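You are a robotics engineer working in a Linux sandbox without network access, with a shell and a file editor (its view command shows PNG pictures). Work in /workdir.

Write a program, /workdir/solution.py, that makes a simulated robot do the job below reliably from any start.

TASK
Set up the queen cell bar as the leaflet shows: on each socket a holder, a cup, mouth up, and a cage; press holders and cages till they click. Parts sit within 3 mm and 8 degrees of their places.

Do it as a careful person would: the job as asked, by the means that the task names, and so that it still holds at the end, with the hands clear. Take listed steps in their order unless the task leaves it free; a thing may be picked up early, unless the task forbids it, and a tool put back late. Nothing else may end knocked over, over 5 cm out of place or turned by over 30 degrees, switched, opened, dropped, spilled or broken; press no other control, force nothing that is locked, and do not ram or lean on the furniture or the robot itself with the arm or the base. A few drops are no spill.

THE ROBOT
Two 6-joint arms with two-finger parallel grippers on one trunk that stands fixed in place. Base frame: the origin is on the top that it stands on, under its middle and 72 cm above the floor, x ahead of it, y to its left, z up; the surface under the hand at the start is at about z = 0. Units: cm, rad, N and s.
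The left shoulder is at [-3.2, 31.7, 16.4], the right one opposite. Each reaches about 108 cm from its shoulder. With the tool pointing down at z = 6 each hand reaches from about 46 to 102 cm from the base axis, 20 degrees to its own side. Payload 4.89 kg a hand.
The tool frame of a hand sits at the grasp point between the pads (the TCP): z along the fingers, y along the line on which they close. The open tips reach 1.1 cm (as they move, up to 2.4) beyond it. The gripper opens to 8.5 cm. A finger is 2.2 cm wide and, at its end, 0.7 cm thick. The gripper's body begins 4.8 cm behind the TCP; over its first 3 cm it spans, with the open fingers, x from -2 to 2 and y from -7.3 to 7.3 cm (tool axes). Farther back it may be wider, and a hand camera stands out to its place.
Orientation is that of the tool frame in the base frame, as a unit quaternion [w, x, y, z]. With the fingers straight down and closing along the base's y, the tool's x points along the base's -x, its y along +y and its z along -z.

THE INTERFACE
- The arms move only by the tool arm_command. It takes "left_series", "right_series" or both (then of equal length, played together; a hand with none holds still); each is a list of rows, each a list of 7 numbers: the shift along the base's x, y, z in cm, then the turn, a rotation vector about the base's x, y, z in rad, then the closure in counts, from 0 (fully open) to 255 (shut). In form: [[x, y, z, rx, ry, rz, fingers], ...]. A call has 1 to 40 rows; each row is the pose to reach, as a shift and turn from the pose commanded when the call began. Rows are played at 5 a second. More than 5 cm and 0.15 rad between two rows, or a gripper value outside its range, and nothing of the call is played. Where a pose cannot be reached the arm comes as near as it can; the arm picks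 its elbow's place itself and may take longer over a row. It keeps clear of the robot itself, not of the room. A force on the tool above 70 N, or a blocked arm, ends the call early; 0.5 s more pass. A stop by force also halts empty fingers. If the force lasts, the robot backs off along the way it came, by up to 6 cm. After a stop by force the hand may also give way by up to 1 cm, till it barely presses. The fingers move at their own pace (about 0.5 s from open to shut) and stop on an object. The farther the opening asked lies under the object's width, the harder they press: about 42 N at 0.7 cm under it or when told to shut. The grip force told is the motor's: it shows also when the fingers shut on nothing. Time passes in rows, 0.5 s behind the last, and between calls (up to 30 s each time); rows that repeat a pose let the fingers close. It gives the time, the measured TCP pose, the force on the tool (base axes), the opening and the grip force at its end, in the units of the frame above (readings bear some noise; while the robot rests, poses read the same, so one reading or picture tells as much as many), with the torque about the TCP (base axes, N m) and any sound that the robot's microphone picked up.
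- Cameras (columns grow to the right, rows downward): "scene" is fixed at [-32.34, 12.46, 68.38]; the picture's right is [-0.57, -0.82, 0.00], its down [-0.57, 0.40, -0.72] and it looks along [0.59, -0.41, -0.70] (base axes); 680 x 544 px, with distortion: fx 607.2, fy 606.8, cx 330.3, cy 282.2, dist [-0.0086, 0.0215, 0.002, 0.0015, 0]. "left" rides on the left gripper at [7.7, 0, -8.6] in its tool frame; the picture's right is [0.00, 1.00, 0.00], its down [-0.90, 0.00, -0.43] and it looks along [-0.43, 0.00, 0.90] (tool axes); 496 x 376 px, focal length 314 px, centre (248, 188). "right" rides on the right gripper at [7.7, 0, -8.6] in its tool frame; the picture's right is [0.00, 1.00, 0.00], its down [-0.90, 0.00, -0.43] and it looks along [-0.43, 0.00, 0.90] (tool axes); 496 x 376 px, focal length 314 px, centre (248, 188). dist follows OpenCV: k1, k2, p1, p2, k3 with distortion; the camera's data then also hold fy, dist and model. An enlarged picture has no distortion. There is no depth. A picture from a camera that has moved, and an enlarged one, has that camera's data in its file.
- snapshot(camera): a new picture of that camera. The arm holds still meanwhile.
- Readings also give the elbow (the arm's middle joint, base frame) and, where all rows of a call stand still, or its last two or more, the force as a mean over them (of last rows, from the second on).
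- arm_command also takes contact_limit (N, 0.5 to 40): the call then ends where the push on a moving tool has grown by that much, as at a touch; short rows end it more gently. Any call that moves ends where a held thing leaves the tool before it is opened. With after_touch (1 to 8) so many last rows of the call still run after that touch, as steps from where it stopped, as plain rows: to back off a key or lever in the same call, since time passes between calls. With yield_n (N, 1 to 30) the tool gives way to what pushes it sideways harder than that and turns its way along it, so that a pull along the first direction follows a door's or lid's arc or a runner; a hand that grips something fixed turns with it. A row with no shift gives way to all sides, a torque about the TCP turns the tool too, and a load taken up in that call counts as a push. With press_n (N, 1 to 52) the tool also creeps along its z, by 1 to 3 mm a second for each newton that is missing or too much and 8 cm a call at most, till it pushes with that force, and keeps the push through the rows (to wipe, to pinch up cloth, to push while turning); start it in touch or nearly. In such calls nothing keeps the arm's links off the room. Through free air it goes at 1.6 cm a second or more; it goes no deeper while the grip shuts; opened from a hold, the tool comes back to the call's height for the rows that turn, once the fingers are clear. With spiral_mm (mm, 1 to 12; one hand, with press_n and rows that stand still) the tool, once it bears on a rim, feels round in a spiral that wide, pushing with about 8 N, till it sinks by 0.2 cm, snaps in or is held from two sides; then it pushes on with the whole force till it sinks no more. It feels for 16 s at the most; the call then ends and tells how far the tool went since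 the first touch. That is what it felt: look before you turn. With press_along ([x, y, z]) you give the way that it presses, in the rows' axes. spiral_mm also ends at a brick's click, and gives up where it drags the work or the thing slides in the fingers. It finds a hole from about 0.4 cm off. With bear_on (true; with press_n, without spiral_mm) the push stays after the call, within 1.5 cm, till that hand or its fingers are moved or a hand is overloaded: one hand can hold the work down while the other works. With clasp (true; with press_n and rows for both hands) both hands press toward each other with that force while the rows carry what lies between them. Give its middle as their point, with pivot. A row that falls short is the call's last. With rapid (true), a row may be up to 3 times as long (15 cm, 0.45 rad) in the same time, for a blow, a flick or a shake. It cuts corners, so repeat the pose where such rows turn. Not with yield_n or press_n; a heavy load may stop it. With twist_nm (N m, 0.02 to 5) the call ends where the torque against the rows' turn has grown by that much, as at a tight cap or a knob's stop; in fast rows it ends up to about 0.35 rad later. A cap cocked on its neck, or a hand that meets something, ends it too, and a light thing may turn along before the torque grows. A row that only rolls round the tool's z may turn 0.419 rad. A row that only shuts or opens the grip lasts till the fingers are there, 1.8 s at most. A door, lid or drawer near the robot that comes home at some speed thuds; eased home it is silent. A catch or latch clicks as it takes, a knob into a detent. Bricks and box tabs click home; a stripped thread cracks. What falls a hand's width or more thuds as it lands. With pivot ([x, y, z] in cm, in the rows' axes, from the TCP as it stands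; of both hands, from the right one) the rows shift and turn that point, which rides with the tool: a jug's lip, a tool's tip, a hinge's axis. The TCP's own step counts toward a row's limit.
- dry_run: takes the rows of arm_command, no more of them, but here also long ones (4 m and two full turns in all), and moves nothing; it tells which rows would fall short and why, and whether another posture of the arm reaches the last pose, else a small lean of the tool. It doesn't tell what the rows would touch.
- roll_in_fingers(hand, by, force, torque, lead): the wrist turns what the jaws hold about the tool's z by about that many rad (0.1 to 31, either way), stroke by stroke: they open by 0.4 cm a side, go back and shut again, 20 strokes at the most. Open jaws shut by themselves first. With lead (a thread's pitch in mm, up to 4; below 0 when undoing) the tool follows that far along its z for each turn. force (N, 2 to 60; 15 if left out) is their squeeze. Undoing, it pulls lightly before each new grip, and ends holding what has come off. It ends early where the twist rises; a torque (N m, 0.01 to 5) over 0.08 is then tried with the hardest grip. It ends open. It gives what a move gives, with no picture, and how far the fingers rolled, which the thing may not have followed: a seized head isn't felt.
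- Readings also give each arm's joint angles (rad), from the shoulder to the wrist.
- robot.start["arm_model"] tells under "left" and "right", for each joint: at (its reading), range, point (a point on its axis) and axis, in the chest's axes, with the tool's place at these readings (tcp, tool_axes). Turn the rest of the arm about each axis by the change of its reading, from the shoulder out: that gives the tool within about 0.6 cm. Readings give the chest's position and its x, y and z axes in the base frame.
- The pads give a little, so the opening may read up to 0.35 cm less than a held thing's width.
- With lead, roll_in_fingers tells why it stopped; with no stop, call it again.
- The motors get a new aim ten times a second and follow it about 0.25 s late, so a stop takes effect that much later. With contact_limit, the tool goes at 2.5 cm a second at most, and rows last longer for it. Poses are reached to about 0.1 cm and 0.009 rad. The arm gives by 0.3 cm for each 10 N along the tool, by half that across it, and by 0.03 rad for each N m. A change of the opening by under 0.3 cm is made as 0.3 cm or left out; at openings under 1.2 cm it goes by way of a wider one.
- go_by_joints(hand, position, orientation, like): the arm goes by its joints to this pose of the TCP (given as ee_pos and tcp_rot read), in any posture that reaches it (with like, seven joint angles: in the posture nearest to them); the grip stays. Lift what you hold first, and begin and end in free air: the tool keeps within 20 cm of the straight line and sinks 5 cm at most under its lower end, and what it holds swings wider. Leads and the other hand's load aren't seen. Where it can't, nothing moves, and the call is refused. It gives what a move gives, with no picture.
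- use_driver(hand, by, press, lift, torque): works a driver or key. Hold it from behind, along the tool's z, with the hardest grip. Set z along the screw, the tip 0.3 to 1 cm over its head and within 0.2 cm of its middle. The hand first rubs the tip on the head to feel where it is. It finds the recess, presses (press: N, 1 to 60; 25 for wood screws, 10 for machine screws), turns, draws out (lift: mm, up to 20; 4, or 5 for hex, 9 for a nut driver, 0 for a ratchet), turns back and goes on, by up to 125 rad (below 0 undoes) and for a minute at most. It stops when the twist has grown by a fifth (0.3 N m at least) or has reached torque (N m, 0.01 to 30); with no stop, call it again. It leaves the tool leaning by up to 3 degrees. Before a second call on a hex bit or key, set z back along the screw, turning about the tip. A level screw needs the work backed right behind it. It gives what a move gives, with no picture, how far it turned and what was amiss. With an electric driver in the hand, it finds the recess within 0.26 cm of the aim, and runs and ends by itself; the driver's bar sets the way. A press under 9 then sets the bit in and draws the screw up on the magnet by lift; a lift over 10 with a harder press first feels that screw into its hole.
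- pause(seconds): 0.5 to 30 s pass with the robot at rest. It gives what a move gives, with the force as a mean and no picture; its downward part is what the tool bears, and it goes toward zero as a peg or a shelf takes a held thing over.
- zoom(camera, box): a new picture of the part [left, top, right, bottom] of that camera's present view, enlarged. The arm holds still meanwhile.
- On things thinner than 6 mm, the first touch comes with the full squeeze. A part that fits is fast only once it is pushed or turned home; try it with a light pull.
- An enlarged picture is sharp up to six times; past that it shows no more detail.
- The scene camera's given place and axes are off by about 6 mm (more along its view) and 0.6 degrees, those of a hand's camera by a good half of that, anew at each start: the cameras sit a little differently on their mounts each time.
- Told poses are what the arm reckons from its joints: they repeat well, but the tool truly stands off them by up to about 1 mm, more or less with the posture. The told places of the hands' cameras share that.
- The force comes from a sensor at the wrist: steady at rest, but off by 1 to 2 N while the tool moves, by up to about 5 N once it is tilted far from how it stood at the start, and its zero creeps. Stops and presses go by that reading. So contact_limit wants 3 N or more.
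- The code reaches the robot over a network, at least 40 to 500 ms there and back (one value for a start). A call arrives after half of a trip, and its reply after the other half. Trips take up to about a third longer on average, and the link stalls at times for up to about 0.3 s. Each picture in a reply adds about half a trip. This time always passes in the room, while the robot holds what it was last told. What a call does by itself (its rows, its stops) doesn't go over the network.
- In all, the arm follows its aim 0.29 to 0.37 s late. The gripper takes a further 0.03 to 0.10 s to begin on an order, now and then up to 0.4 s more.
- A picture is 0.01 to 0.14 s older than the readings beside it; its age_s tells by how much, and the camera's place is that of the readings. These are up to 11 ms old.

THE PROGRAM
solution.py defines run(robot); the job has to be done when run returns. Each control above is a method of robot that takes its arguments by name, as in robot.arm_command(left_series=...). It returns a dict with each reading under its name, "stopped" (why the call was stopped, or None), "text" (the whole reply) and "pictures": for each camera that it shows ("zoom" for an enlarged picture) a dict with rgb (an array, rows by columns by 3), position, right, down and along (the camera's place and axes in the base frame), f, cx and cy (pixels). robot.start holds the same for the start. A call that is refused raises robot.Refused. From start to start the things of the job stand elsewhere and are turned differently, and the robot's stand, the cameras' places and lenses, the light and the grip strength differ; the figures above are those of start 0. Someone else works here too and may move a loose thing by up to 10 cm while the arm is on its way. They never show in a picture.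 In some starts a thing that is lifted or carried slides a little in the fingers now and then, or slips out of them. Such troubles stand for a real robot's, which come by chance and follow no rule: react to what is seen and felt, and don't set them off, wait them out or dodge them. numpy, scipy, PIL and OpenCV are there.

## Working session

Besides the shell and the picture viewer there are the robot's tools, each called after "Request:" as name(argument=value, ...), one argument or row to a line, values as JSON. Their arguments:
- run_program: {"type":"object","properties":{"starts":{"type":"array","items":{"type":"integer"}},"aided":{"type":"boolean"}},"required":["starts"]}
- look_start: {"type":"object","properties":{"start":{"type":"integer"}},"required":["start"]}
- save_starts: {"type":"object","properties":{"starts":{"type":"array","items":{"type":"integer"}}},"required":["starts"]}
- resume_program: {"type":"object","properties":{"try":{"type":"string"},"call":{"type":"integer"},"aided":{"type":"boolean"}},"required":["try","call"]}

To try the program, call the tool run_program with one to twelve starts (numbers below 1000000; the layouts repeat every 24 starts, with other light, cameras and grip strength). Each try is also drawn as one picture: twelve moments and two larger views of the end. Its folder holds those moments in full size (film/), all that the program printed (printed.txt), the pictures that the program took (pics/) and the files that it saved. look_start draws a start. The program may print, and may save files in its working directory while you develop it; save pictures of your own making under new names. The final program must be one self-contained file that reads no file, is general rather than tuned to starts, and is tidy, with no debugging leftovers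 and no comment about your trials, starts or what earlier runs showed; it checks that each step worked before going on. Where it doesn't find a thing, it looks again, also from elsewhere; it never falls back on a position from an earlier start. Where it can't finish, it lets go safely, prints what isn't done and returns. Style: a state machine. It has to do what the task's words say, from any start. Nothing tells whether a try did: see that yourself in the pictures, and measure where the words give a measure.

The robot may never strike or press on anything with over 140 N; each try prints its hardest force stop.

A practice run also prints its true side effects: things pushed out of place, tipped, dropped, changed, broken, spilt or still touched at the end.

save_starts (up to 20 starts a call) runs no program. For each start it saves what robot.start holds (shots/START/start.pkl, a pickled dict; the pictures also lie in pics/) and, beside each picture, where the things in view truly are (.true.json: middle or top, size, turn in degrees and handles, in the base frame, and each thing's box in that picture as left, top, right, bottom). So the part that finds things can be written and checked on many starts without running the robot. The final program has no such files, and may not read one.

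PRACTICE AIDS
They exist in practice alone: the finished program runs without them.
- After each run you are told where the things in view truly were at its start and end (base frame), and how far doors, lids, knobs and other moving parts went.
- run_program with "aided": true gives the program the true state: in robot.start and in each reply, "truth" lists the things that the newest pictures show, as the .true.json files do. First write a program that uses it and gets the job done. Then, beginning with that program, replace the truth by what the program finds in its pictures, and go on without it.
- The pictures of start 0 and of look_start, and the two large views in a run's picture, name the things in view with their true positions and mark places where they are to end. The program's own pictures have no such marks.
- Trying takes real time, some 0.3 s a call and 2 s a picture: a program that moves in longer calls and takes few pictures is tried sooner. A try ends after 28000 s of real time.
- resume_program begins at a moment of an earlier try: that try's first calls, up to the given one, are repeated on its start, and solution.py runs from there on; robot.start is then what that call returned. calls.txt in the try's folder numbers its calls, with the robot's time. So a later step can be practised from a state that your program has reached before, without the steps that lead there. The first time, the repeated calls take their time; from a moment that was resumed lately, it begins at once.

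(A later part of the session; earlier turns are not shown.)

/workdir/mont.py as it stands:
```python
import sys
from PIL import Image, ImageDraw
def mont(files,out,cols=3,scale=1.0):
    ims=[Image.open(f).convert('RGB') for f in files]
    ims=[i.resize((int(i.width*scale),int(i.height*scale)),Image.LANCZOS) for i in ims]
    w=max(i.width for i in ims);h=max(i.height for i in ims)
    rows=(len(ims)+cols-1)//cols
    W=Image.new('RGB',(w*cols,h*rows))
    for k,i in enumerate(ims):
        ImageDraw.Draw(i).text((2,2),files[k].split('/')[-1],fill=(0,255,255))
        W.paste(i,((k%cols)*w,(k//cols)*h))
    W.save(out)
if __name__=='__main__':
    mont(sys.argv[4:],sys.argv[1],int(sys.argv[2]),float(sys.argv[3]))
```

```bash
cd /workdir && cat ex/base.py ex/e4.py ex/a4.py ex/a5.py; cat shots/0/pics/000_scene.true.json | head -c 3500
```

```text
import numpy as np, time, pickle, cv2
from scipy.spatial.transform import Rotation as Rot
np.set_printoptions(precision=3,suppress=True,linewidth=160)
def quat2R(q): return Rot.from_quat([q[1],q[2],q[3],q[0]]).as_matrix()
def toolR(yaw,tilt=0.0):
    """yaw: direction of tool x (camera side) ; tilt>0 : fingers swing toward the camera side (camera on top)"""
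    c,s=np.cos(yaw),np.sin(yaw)
    x=np.array([c,s,0.]);z=np.array([0,0,-1.]);y=np.cross(z,x)
    return np.column_stack([x*np.cos(tilt)-z*np.sin(tilt),y,z*np.cos(tilt)+x*np.sin(tilt)])
class A:
    def __init__(s,robot,name):
        s.r=robot;s.n=name;s.last=robot.start;s.g=0;s.sync()
    def sync(s):
        s.p=np.array(s.last[s.n+'_ee_pos']);s.R=quat2R(s.last[s.n+'_tcp_rot'])
    def rows(s,p,R,g,step=4.5,astep=0.14):
        d=np.array(p,float)-s.p;rv=Rot.from_matrix(R@s.R.T).as_rotvec()
        n=int(max(1,np.ceil(np.linalg.norm(d)/step),np.ceil(np.linalg.norm(rv)/astep)))
        return [[*map(float,d*k/n),*map(float,rv*k/n),g] for k in range(1,n+1)]
    def go(s,p=None,R=None,g=None,step=4.5,hold=0,say=True,**kw):
        p=s.p if p is None else np.array(p,float);R=s.R if R is None else R
        if g is not None: s.g=g
        rows=s.rows(p,R,s.g,step); rows+= [rows[-1]]*hold
        r=s.r.arm_command(**{s.n+'_series':rows},**kw);s.last=r
        s.p,s.R=p,R
        n=s.n
        ex={k:v for k,v in r.items() if not k.startswith(('left_','right_','chest')) and k not in('text','truth','pictures','clock') and 'allow a turn' not in k and v is not None}
        if say: print(r['clock'],n,'cmd',p,'at',r[n+'_ee_pos'],'dR',Rot.from_matrix(quat2R(r[n+'_tcp_rot'])@R.T).as_rotvec(),'g',s.g,'w',r[n+'_width'],r[n+'_grasp_force'],'F',r[n+'_ft_force'],r[n+'_moment'],{k[:12]:str(v)[:90] for k,v in ex.items() if not k.startswith('stopped in')})
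        if r['stopped'] or kw or np.linalg.norm(np.array(r[n+'_ee_pos'])-p)>0.25: s.sync()
        return r
    def zoom(s,P,half,cam=None):
        """zoom the hand camera on a point, half = half height in px"""
        q=s.R.T@(np.array(P)-s.p)-np.array([7.7,0,-8.6])
        z=q@np.array([-.43,0,.903]);u=248+314*q[1]/z;v=188+314*(q@np.array([-.903,0,-.43]))/z
        hw=half*496/376
        u=np.clip(u,hw,496-hw);v=np.clip(v,half,376-half)
        return s.r.zoom(camera=s.n,box=[float(u-hw),float(v-half),float(u+hw),float(v+half)])['pictures']['zoom']
def proj(c,P):
    d=np.array(P)-c['position'];z=d@c['along']
    return np.stack([c['cx']+c['f']*(d@c['right'])/z,c['cy']+c['f']*(d@c['down'])/z],-1)
def szoom(robot,P,cm):
    c=robot.start['pictures']['scene'];u,v=proj(c,P);h=cm*c['f']/((np.array(P)-c['position'])@c['along'])
    u=np.clip(u,h*1.25,680-h*1.25);v=np.clip(v,h,544-h)
    return robot.zoom(camera='scene',box=[float(u-h*1.25),float(v-h),float(u+h*1.25),float(v+h)])['pictures']['zoom']

def cnt(w): return int(np.clip(round((8.52-w)/0.0334),0,255))
def run(robot):
    L=A(robot,'left');R=A(robot,'right');log=[];D=np.radians
    def shot(tag,P,half):
        c=R.zoom(P,half);r=dict(R.last);log.append((tag,r,c));pickle.dump(log,open('log.pkl','wb'))
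    def tr(name):
        r=robot.snapshot(camera='scene');print([(t['centre'],t['yaw'],t['tilt'],t['foot_top_z']) for t in r['truth'] if t['name'] in (name,'queen cell bar')])
    L.go([45,50,38])
    for i,(C,yaw,S) in enumerate([(np.array([38.1,-15,1.35]),D(-115),np.array([28.5,-4,3.])),(np.array([18.8,-11.6,1.35]),D(132),np.array([28.5,2,3.]))]):
        u=np.array([np.cos(yaw),np.sin(yaw),0]);al=D(45)
        R.go(C+[0,0,16],toolR(np.pi,0))
        if i==0:
            R.go(hold=2,g=0)
            shot('finger',R.p+R.R@[0,4.5,0],55);shot('finger',R.p+R.R@[0,-4.5,0],55)
            log.append(('full',dict(R.last),robot.snapshot(camera='right')['pictures']['right']))
            for y2,t2 in [(np.pi,0),(np.pi,0.73),(np.pi*1.5,0.3),(np.pi*0.75,0.3)]:
                R.go([28.5,2,13],toolR(y2,t2),g=0,hold=2); shot('sock',[28.5,2,3],70)
            R.go(C+[0,0,16],toolR(np.pi,0))
        R.go(C+[0,0,10],toolR(yaw,0),hold=2);shot('closed',C,75)
        R.go(C+[0,0,12],toolR(np.pi+0.5*i,0))
        R.go(C+[0,0,10],toolR(yaw+np.pi,0),hold=2);shot('open',C,75)
        Q=toolR(yaw+np.pi,al);G=C+u*1.0-Q[:,2]*1.9
        R.go(G+[0,0,5],Q,g=cnt(4.4),hold=2);shot('pre',C,90)
        R.go(G,step=1,hold=1);R.go(g=[cnt(2.3),255][i],hold=1);R.go(G+[0,0,15]);shot('held',C+[0,0,15],120)
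        loc=Q.T@(C-u*3.3-G)
        R.go(R=toolR(yaw+np.pi,0))
        Q=toolR(np.pi,al-np.pi/2)
        def at(z): return np.array([*S[:2],z])-Q@loc
        R.go(at(10),Q);R.go(at(5.5),hold=2);shot('over',S+[0,0,3.5],150);tr('cell cage')
        R.go(at(2.5),step=0.2,contact_limit=5);shot('touch',S+[0,0,2.5],120);tr('cell cage')
        if i==0:
            R.go(g=cnt(4.2),hold=1);R.go(R.p+[0,0,8]);tr('cell cage')
            R.go([*S[:2],16],toolR(np.pi,0),g=255);R.go([*S[:2],13.2],hold=1)
            R.go([*S[:2],11.5],step=0.2,contact_limit=5)
            for k in range(12):
                r=robot.arm_command(right_series=[[0,0,-.12,0,0,0,255]]*2);print(r['right_ee_pos'],r['right_ft_force'],r.get('heard'))
            R.last=robot.arm_command(right_series=[[0,0,4,0,0,0,255]]*2);R.sync()
        else:
            for k in range(12):
                r=robot.arm_command(right_series=[[0,0,-.1,0,0,0,255]]*2);print(r['right_ee_pos'],r['right_ft_force'],r.get('heard'))
            R.last=r;R.sync()
            R.go(g=cnt(4.2),hold=1);R.go(R.p+[0,0,8])
        tr('cell cage')
        R.go(S+[-3,0,13],toolR(np.pi,0),g=0,hold=2);shot('seated',S+[0,0,3],110)
    print('\n'*3000)
exec(open('ex/base.py').read())
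from scipy.optimize import least_squares
def line(a,b,n):
    p=np.linspace(a,b,n+1);return np.stack([p[:-1],p[1:]],1)
def arc(c,r,n,a0=0,a1=2*np.pi):
    t=np.linspace(a0,a1,n+1);p=np.array(c)+r*np.stack([np.cos(t),np.sin(t),0*t],1);return np.stack([p[:-1],p[1:]],1)
def cam(c,m):
    A=np.column_stack([c['right'],c['down'],c['along']]);B=A@Rot.from_rotvec(m[3:6]).as_matrix()
    return dict(c,position=c['position']+A@m[:3],right=B[:,0],down=B[:,1],along=B[:,2])
def snap(img,uv,reach,signed=False):
    mid=uv.mean(1);t=uv[:,1]-uv[:,0];n=np.stack([-t[:,1],t[:,0]],1);n/=np.linalg.norm(n,axis=1)[:,None]
    k=np.arange(-reach-1,reach+1.01,0.5)
    P=mid[:,None,None]+np.linspace(-.4,.4,5)[None,:,None,None]*t[:,None,None]+k[None,None,:,None]*n[:,None,None]
    v=cv2.remap(img,P.reshape(len(uv),-1,2).astype(np.float32),None,cv2.INTER_CUBIC,borderMode=cv2.BORDER_REPLICATE).reshape(len(uv),5,len(k),-1).mean(1)
    g=np.linalg.norm(v[:,2:]-v[:,:-2],axis=2);k=k[1:-1]
    i=np.clip(np.argmax(g*np.exp(-.5*(k/reach)**2),1),1,len(k)-2);r=np.arange(len(uv))
    for _ in range(3): i=np.clip(i+(g[r,i+1]>g[r,i])*1-(g[r,i-1]>g[r,i])*1,1,len(k)-2)
    a,b,c=g[r,i-1],g[r,i],g[r,i+1];o=k[i]+0.5*np.clip(.5*(a-c)/(a-2*b+c-1e-9),-1,1)
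    ok=(mid[:,0]>5)&(mid[:,0]<490)&(mid[:,1]>5)&(mid[:,1]<370)&(b>2)
    return mid+o[:,None]*n,n,ok
def barmodel(g,eye,sc):
    hl,hw,zt,zp=g[:4];E=[];e=eye-[28.5,5,0]
    for s in(-9,-3,3,9):
        for sg in(-1,1):
            y=s+sg*hl;z=zt if (e[1]-y)*sg>0 else zp
            E.append(line([-1.1,y,z],[1.1,y,z],6))
    for s in(-6,0,6):
        for sg in(-1,1): E.append(line([sg*hw,s-1.2,zt],[sg*hw,s+1.2,zt],6))
    E.append(arc([0,sc,g[4]],g[5],16))
    return np.concatenate(E)+[28.5,5,0]
def draw(c,E,sc=2):
    im=cv2.resize(c['rgb'],None,fx=sc,fy=sc,interpolation=cv2.INTER_CUBIC)
    for p in (proj(c,E).mean(1)-OFF+.5)*sc-.5: cv2.circle(im,tuple(np.round(p*16).astype(int)),12,(0,255,255),-1,cv2.LINE_AA,4)
    return im
OFF=0.5
if __name__=='__main__':
  for run,sc in(('005',3),('007',-3)):
    log=[l for l in pickle.load(open(f'runs/{run}_start6/log.pkl','rb')) if l[0]=='sock']
    if run=='007': log+=[l for l in pickle.load(open(f'runs/{run}_start6/log.pkl','rb')) if l[0]=='over'][:1]
    x=np.array([0,0,0,0,0,0,1.6,1.4,2.6,2.9,4.7,.38])
    for reach in(14,10,6,4,3,3):
        T=[]
        for _,r,c in log:
            cc=cam(c,x);T.append(snap(cv2.GaussianBlur(c['rgb'].astype(np.float32),(0,0),.8),proj(cc,barmodel(x[6:],cc['position'],sc))-OFF,reach))
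        def res(x):
            o=[]
            for (_,r,c),(t,n,ok) in zip(log,T):
                cc=cam(c,x);o.append((((proj(cc,barmodel(x[6:],c['position'],sc)).mean(1)-OFF-t)*n).sum(1))[ok])
            return np.concatenate(o)
        s=least_squares(res,x,loss='cauchy',f_scale=reach/4);x=s.x
    print(run,np.round(x,4).tolist(),np.median(abs(s.fun)))
    np.save(f'ex/m{run}.npy',x)
  ims=[draw(cam(c,x),barmodel(x[6:],c['position'],sc),1.3) for _,r,c in log];ims.append(ims[0]*0)
  cv2.imwrite('v/a.png',np.vstack([np.hstack(ims[:3]),np.hstack(ims[3:6])])[:,:,::-1])
  for tag,r,c in pickle.load(open(f'runs/007_start6/log.pkl','rb')):
    R=quat2R(r['right_tcp_rot']);print(tag,R.T@(c['position']-r['right_ee_pos']),R.T@c['along'],R.T@c['right'],c['f'],c['cx'],c['cy'],c['age_s'])
import sys; sys.path.insert(0,'ex')
from a4 import *
# joint fit: bar (fixed geometry) + pads, for mount and pad geometry
def tip(w): return 2.4-5.72+np.sqrt(5.72**2-(w/2-0.62)**2)
def pads(g,w):
    yo,yb,yi,zt,zr,zf=g;E=[];t=tip(w)
    for s in(-1,1):
        h=w/2
        E+=[line([1.1,s*(h+yo),t-3.5],[1.1,s*(h+yo),t-.5],10),line([1.1,s*(h+yb),t-3.5],[1.1,s*(h+yb),t-.5],10),
            line([-1.1,s*(h+yi),t-3.2],[-1.1,s*(h+yi),t-.6],10),line([-.6,s*(h+yi),t+zt],[.6,s*(h+yi),t+zt],6),
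            line([1.1,s*(h+.25),t+zr],[1.1,s*(h+.6),t+zr],4),line([.98,s*(h+.1),t+zf],[.98,s*(h+.55),t+zf],4)]
    return np.concatenate(E)
ims=[]
for run,sc,n in(('005',3,'left'),('007',-3,'right')):
    al=pickle.load(open(f'runs/{run}_start6/log.pkl','rb'));log=[l for l in al if l[0]=='sock']
    st=pickle.load(open('shots/6/start.pkl','rb'))
    if run=='007': log+=[l for l in al if l[0]=='over'][:1]; log+=[l for l in al if l[0]=='finger']+[('finger',l[1],l[2]) for l in al if l[0] in('pre',)]
    else: log+=[('finger',st,st['pictures']['left'])]
    def mod(x,tag,r,c):
        if tag=='finger': return pads(x[6:12],r[n+'_width'])@quat2R(r[n+'_tcp_rot']).T+r[n+'_ee_pos']
        return barmodel([1.59,1.4,2.6,2.88,4.5,.43],c['position'],sc)+x[12:15]
    x=np.r_[np.load(f'ex/m{run}.npy')[:6],.68,.15,0,0,-3.75,-.12,0,0,0]
    for reach in(14,10,6,4,3,3):
        T=[snap(cv2.GaussianBlur(c['rgb'].astype(np.float32),(0,0),.8),proj(cam(c,x),mod(x,t,r,c))-OFF,reach if c['f']>350 else max(2,reach//3)) for t,r,c in log]
        def res(x): return np.concatenate([(((proj(cam(c,x),mod(x,tg,r,c)).mean(1)-OFF-t)*nn).sum(1))[ok] for (tg,r,c),(t,nn,ok) in zip(log,T)]+[x[12:]*10])
        s=least_squares(res,x,loss='cauchy',f_scale=reach/4);x=s.x
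    print(run,np.round(x,4).tolist(),np.median(abs(s.fun)));np.save(f'ex/n{run}.npy',x)
    ims+=[draw(cam(c,x),mod(x,t,r,c),1.3) for t,r,c in log if t=='finger'][:3]
    if run=='005':
        for t,r,c in al:
            if t=='holder': ims.append(draw(cam(c,x),np.concatenate([arc([33.8,30.1,z],rr,24) for z,rr in((2,.9),(2,.73),(1.88,.62),(0,.9))]),1.3))
            if t=='cup': ims.append(draw(cam(c,x),np.concatenate([arc([37.8,15.5,z],rr,24) for z,rr in((1.6,.6),(1.6,.47),(0,.5),(.1,.6))]),1.3))
    else:
        for t,r,c in al[7:9]:
            u=np.array([np.cos(np.radians(-115)),np.sin(np.radians(-115)),0]);Q=np.column_stack([np.cross([0,0,1],u),[0,0,1],u])
            ims.append(draw(cam(c,x),np.concatenate([arc([0,0,z],rr,24) for z,rr in((3.3,1.25),(3.2,1.35),(-3.3,1.35),(-3.3,1.2),(2.2,1.35),(-2.1,1.35))])@Q.T+[38.1,-15,1.35],1.3))
ims=[ims[i] for i in (1,2,3,4,5,7,8,9,0)]
cv2.imwrite('v/a.png',np.vstack([np.hstack(ims[i:i+3]) for i in(0,3,6)])[:,:,::-1])
{"time_s": 0.0, "things": [{"name": "cell cup", "centre": [15.1, -23.5, 0.8], "size": [1.2, 1.2, 1.6], "yaw": 42.0, "tilt": 0, "foot_top_z": [0.0, 1.6], "box": [345, 320, 354, 332]}, {"name": "cell cup", "centre": [37.2, -16.5, 0.8], "size": [1.2, 1.2, 1.6], "yaw": 161.0, "tilt": 0, "foot_top_z": [0.0, 1.6], "box": [233, 256, 241, 267]}, {"name": "cell cup", "centre": [24.2, -31.5, 0.8], "size": [1.2, 1.2, 1.6], "yaw": -85.0, "tilt": 0, "foot_top_z": [0.0, 1.6], "box": [353, 265, 359, 276]}, {"name": "cell cup", "centre": [28.4, -3.5, 0.8], "size": [1.2, 1.2, 1.6], "yaw": -58.0, "tilt": 0, "foot_top_z": [0.0, 1.6], "box": [183, 321, 192, 334]}, {"name": "cup holder", "centre": [32.4, -4.6, 1.0], "size": [1.8, 1.8, 2.0], "yaw": -80.0, "tilt": 0, "foot_top_z": [0.0, 2.0], "box": [175, 299, 189, 316]}, {"name":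 "cell cage", "centre": [55.2, -27.2, 1.4], "size": [2.7, 2.7, 6.6], "yaw": 161.0, "tilt": 90, "foot_top_z": [0.0, 2.7], "box": [232, 169, 252, 201]}, {"name": "cup holder", "centre": [30.6, 0.5, 1.0], "size": [1.8, 1.8, 2.0], "yaw": -1.0, "tilt": 0, "foot_top_z": [0.0, 2.0], "box": [148, 321, 163, 339]}, {"name": "cell cage", "centre": [52.3, -36.2, 1.4], "size": [2.7, 2.7, 6.6], "yaw": 4.0, "tilt": 90, "foot_top_z": [0.0, 2.7]}, {"name": "cup holder", "centre": [17.6, -29.8, 1.0], "size": [1.8, 1.8, 2.0], "yaw": 103.0, "tilt": 0, "foot_top_z": [0.0, 2.0], "box": [367, 290, 380, 307]}, {"name": "cell cage", "centre": [47.4, -21.7, 1.4], "size": [2.7, 2.7, 6.6], "yaw": 160.0, "tilt": 90, "foot_top_z": [0.0, 2.7], "box": [225, 199, 245, 233]}, {"name": "cup holder", "centre": [-4.7, -6.0, 1.0], "size": [1.8, 1.8, 2.0], "yaw": -26.0, "tilt": 0, "foot_top_z": [0.0, 2.0], "box": [321, 482, 335, 504]}, {"name": "cell cage", "centre": [46.0, -47.2, 1.4], "size": [2.7, 2.7, 6.6], "yaw": -110.0, "tilt": 90, "foot_top_z": [0.0, 2.7], "box": [338, 164, 374, 183]}, {"name": "cell bar leaflet", "centre": [52.3, -1.2, 13.3], "size": [42.0, 19.3, 26.5], "yaw": -45.0, "tilt": 0, "foot_top_z": [0.0, 26.5], "box": [-23, 65, 210, 353]}, {"name": "queen cell bar", "centre": [27.2, -22.3, 4.2], "size": [32.0, 2.8, 6.0], "yaw": -45.0, "tilt": 0, "foot_top_z": [1.2, 7.2], "box": [292, 195, 326, 331]}]}
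```

View /workdir/start0/pics/000_scene.png

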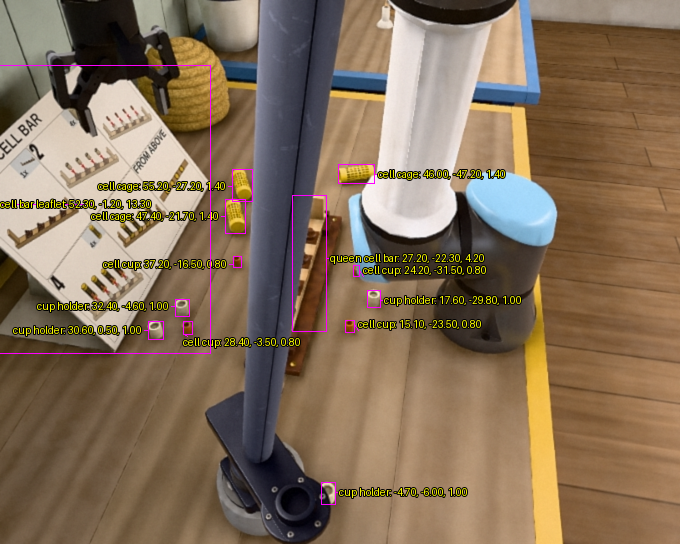

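```bash
cd /workdir && ls v runs/*; python3 mont.py v/m_left.png 4 0.8 shots/{0,1,2,3,4,5,6,7,8,9,10,11}/pics/000_left.png
```

```text
runs/003_start10:
calls.txt
film
film.png
pics
printed.txt
solution.py

runs/003_start3:
calls.txt
film
film.png
pics
printed.txt
solution.py

runs/004_start22:
calls.txt
film
film.png
log.pkl
pics
printed.txt
solution.py

runs/005_start6:
calls.txt
film
film.png
log.pkl
pics
printed.txt
solution.py

runs/006_start10:
calls.txt
film
film.png
pics
printed.txt
solution.py

runs/007_start6:
calls.txt
film
film.png
log.pkl
pics
printed.txt
solution.py

v:
a.png
b.png
sc0.png
sc1.png
sc2.png
sc3.png
```

View /workdir/v/m_left.png

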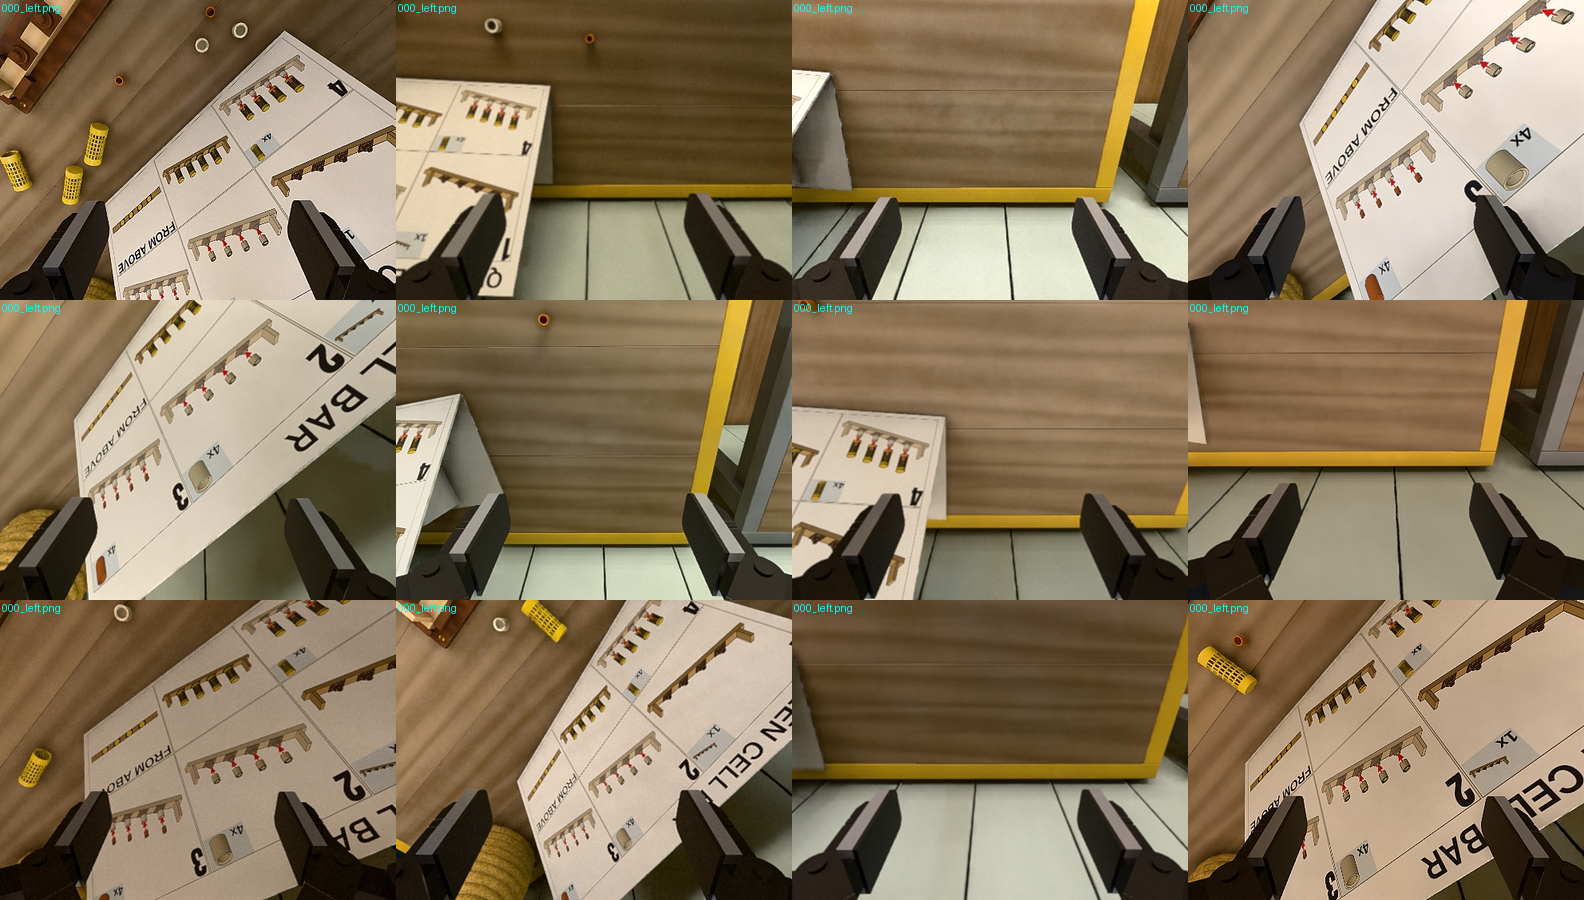

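```bash
cd /workdir && cat > ex/show.py <<'E'
import pickle,cv2,numpy as np,sys
ims=[]
for run in ('005','007'):
    for t,r,c in pickle.load(open(f'runs/{run}_start6/log.pkl','rb')):
        im=cv2.resize(c['rgb'],(330,250),interpolation=cv2.INTER_AREA).copy();cv2.putText(im,f'{len(ims)} {t}',(5,18),0,.6,(0,255,255),2);ims.append(im)
while len(ims)%6: ims.append(ims[0]*0)
cv2.imwrite('v/a.png',np.vstack([np.hstack(ims[i:i+6]) for i in range(0,len(ims),6)])[:,:,::-1])
E
python3 ex/show.py; cat lay.py; python3 lay.py | head -60
```

```text
import json,pickle,glob,numpy as np
for s in range(24):
    th={}
    for c in ['scene','left','right']:
        for t in json.load(open(f'shots/{s}/pics/000_{c}.true.json'))['things']:
            th[(t['name'],tuple(t['centre']))]=t
    d=pickle.load(open(f'shots/{s}/start.pkl','rb'))
    print('==',s,d['left_ee_pos'],d['right_ee_pos'],d['pictures']['scene']['position'],d['pictures']['scene']['along'],d['chest position'])
    for n in ['queen cell bar','cell bar leaflet','cup holder','cell cup','cell cage']:
        print('  ',n,[ (t['centre'],t['yaw'],t['tilt'])+((t['size'],) if 'bar' in n else ()) for k,t in th.items() if k[0]==n])
    print('   other',[k for k in th if k[0] not in ['queen cell bar','cell bar leaflet','cup holder','cell cup','cell cage']])
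== 0 [38.48, -5.21, 30.57] [47.47, -51.01, 35.15] [-32.34  12.46  68.38] [ 0.5882 -0.4082 -0.6981] [-0.0, 0.01, 16.4]
   queen cell bar [([27.2, -22.3, 4.2], -45.0, 0, [32.0, 2.8, 6.0])]
   cell bar leaflet [([52.3, -1.2, 13.3], -45.0, 0, [42.0, 19.3, 26.5])]
   cup holder [([32.4, -4.6, 1.0], -80.0, 0), ([30.6, 0.5, 1.0], -1.0, 0), ([17.6, -29.8, 1.0], 103.0, 0), ([-4.7, -6.0, 1.0], -26.0, 0)]
   cell cup [([15.1, -23.5, 0.8], 42.0, 0), ([37.2, -16.5, 0.8], 161.0, 0), ([24.2, -31.5, 0.8], -85.0, 0), ([28.4, -3.5, 0.8], -58.0, 0)]
   cell cage [([55.2, -27.2, 1.4], 161.0, 90), ([52.3, -36.2, 1.4], 4.0, 90), ([47.4, -21.7, 1.4], 160.0, 90), ([46.0, -47.2, 1.4], -110.0, 90)]
   other []
== 1 [54.97, 11.16, 34.05] [46.89, -36.62, 26.74] [ 11.26   1.08 105.26] [ 0.2215 -0.1271 -0.9668] [0.0, 0.02, 16.4]
   queen cell bar [([28.5, -10.0, 4.2], -90.0, 0, [32.0, 2.8, 6.0])]
   cell bar leaflet [([64.2, -17.5, 13.3], -93.0, 0, [42.0, 19.3, 26.5])]
   cup holder [([15.0, 15.7, 1.0], -162.0, 0), ([41.6, -17.7, 1.0], -60.0, 0), ([20.4, 20.0, 1.0], -14.0, 0), ([46.8, -3.6, 1.0], -174.0, 0)]
   cell cup [([31.5, 24.7, 0.8], 156.0, 0), ([48.5, 10.5, 0.8], 177.0, 0), ([36.5, -6.6, 0.8], 45.0, 0), ([36.6, 1.1, 0.8], -71.0, 0)]
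   cell cage [([17.1, -49.6, 1.4], -92.0, 90), ([34.1, -43.7, 1.4], 157.0, 90), ([18.1, -30.6, 1.4], -20.0, 90), ([16.5, -5.0, 1.4], 113.0, 90)]
   other [('small straw skep', (65.5, -60.0, 8.2))]
== 2 [59.53, 45.14, 26.8] [55.77, -5.3, 30.88] [ -1.53  -7.06 104.62] [ 0.372   0.1954 -0.9074] [0.0, -0.01, 16.38]
   queen cell bar [([28.5, 0.0, 4.2], -90.0, 0, [32.0, 2.8, 6.0])]
   cell bar leaflet [([64.5, 1.9, 13.3], -95.0, 0, [42.0, 19.3, 26.5])]
   cup holder [([22.2, 32.3, 1.0], 53.0, 0), ([36.2, 24.9, 1.0], -81.0, 0), ([36.8, -5.7, 1.0], 56.0, 0), ([13.3, 6.2, 1.0], -57.0, 0)]
   cell cup [([18.9, 12.5, 0.8], -123.0, 0), ([19.6, 22.8, 0.8], -176.0, 0), ([49.1, 2.5, 0.8], -173.0, 0), ([29.4, 22.6, 0.8], 141.0, 0)]
   cell cage [([12.7, -2.5, 1.4], 64.0, 90), ([20.4, -19.4, 1.4], -27.0, 90), ([43.8, -9.4, 1.4], 44.0, 90), ([36.0, -15.1, 1.4], -33.0, 90)]
   other []
== 3 [47.24, -4.5, 26.7] [39.14, -50.32, 32.12] [ 81.93 -93.28  38.37] [-0.6289  0.7168 -0.301 ] [-0.01, -0.01, 16.4]
   queen cell bar [([27.2, -22.3, 4.2], -45.0, 0, [32.0, 2.8, 6.0])]
   cell bar leaflet [([40.6, 3.0, 13.3], -37.0, 0, [42.0, 19.3, 26.5])]
   cup holder [([0.0, -26.2, 1.0], 88.0, 0), ([0.3, -19.9, 1.0], 148.0, 0), ([6.5, -25.7, 1.0], 90.0, 0), ([22.8, -6.5, 1.0], -30.0, 0)]
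   cell cup [([13.2, 8.2, 0.8], 9.0, 0), ([32.9, -17.4, 0.8], -12.0, 0), ([25.1, -2.6, 0.8], 146.0, 0), ([15.2, -25.1, 0.8], 148.0, 0)]
   cell cage [([49.9, -47.4, 1.4], -12.0, 90), ([37.3, -42.0, 1.4], 0.0, 90), ([56.7, -40.3, 1.4], 16.0, 90), ([20.9, -34.8, 1.4], 77.0, 90)]
   other []
== 4 [56.05, -2.49, 30.88] [40.56, -48.08, 29.19] [  59.55 -120.74   79.73] [-0.2372  0.7876 -0.5687] [-0.0, -0.01, 16.41]
   queen cell bar [([27.2, -22.3, 4.2], -45.0, 0, [32.0, 2.8, 6.0])]
   cell bar leaflet [([52.4, -0.9, 13.3], -42.0, 0, [42.0, 19.3, 26.5])]
   cup holder [([36.6, -18.9, 1.0], -9.0, 0), ([17.2, -4.2, 1.0], 169.0, 0), ([11.3, -25.9, 1.0], -62.0, 0)]
   cell cup [([42.0, -9.7, 0.8], 179.0, 0), ([33.0, -1.8, 0.8], -154.0, 0), ([26.6, -11.6, 0.8], 8.0, 0)]
   cell cage [([45.7, -39.9, 1.4], 21.0, 90), ([37.1, -51.0, 1.4], 151.0, 90), ([41.5, -21.6, 1.4], -127.0, 90), ([18.9, -31.3, 1.4], -149.0, 90)]
   other []
== 5 [48.57, 51.41, 27.59] [38.64, 4.02, 31.87] [ -8.51  -8.61 103.88] [ 0.403   0.1871 -0.8959] [0.01, -0.01, 16.39]
   queen cell bar [([28.5, 5.0, 4.2], -90.0, 0, [32.0, 2.8, 6.0])]
   cell bar leaflet [([62.1, 13.2, 13.3], -79.0, 0, [42.0, 19.3, 26.5])]
   cup holder [([33.3, 33.2, 1.0], 41.0, 0), ([20.1, 12.5, 1.0], 97.0, 0), ([28.2, 35.0, 1.0], 120.0, 0), ([8.8, 31.3, 1.0], -125.0, 0)]
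   cell cup [([39.5, 45.0, 0.8], 159.0, 0), ([46.2, 11.1, 0.8], 86.0, 0), ([43.1, 17.7, 0.8], 113.0, 0), ([11.6, 16.1, 0.8], 26.0, 0)]
   cell cage [([11.6, 2.3, 1.4], 79.0, 90), ([32.8, -23.6, 1.4], 3.0, 90), ([36.7, -9.8, 1.4], -19.0, 90), ([22.0, -19.4, 1.4], -15.0, 90)]
   other []
== 6 [53.36, 35.11, 26.8] [55.08, -10.61, 30.03] [ -7.91  -0.68 108.25] [ 0.3613  0.0587 -0.9306] [-0.01, -0.02, 16.4]
   queen cell bar [([28.5, 5.0, 4.2], -90.0, 0, [32.0, 2.8, 6.0])]
   cell bar leaflet [([65.2, 7.0, 13.3], -94.0, 0, [42.0, 19.3, 26.5])]
   cup holder [([24.7, 33.0, 1.0], 97.0, 0), ([33.8, 30.1, 1.0], 33.0, 0), ([20.6, 16.2, 1.0], 139.0, 0), ([19.7, 10.7, 1.0], -146.0, 0)]
   cell cup [([41.6, -2.6, 0.8], -78.0, 0), ([4.4, 10.0, 0.8], -72.0, 0), ([37.8, 15.5, 0.8], 104.0, 0), ([43.1, 13.4, 0.8], -15.0, 0)]
   cell cage [([38.1, -15.0, 1.4], -115.0, 90), ([18.8, -11.6, 1.4], 132.0, 90), ([5.3, -12.1, 1.4], 148.0, 90), ([9.8, -25.7, 1.4], 46.0, 90)]
   other [('small straw skep', (65.5, -45.0, 8.2))]
== 7 [63.38, 46.33, 31.04] [46.61, -9.07, 35.34] [ -7.5   -3.24 107.13] [ 0.4083  0.1106 -0.9061] [-0.0, -0.01, 16.39]
   queen cell bar [([28.5, 0.0, 4.2], -90.0, 0, [32.0, 2.8, 6.0])]
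   cell bar leaflet [([60.7, -3.9, 13.3], -100.0, 0, [42.0, 19.3, 26.5])]
   cup holder [([10.2, -1.8, 1.0], 30.0, 0), ([18.3, 15.0, 1.0], 94.0, 0), ([3.7, 14.8, 1.0], -44.0, 0), ([42.1, 20.1, 1.0], -59.0, 0)]
   cell cup [([38.1, 7.5, 0.8], 178.0, 0), ([25.5, 35.9, 0.8], 158.0, 0), ([35.0, 29.3, 0.8], 16.0, 0), ([37.7, -9.2, 0.8], 93.0, 0)]
   cell cage [([38.9, -16.1, 1.4], -39.0, 90), ([12.7, -9.5, 1.4], 28.0, 90), ([17.4, 7.1, 1.4], -60.0, 90), ([21.6, -22.3, 1.4], 40.0, 90)]
   other []
== 8 [47.46, -1.86, 28.86] [37.2, -55.67, 29.92] [-33.86  16.19  67.39] [ 0.6137 -0.414  -0.6723] [0.0, 0.01, 16.4]
   queen cell bar [([27.2, -22.3, 4.2], -45.0, 0, [32.0, 2.8, 6.0])]
   cell bar leaflet [([50.3, 2.8, 13.3], -55.0, 0, [42.0, 19.3, 26.5])]
   cup holder [([37.3, -11.3, 1.0], -119.0, 0), ([17.9, 5.1, 1.0], -62.0, 0), ([1.3, -26.0, 1.0], 158.0, 0), ([34.6, -14.5, 1.0], 154.0, 0)]
```

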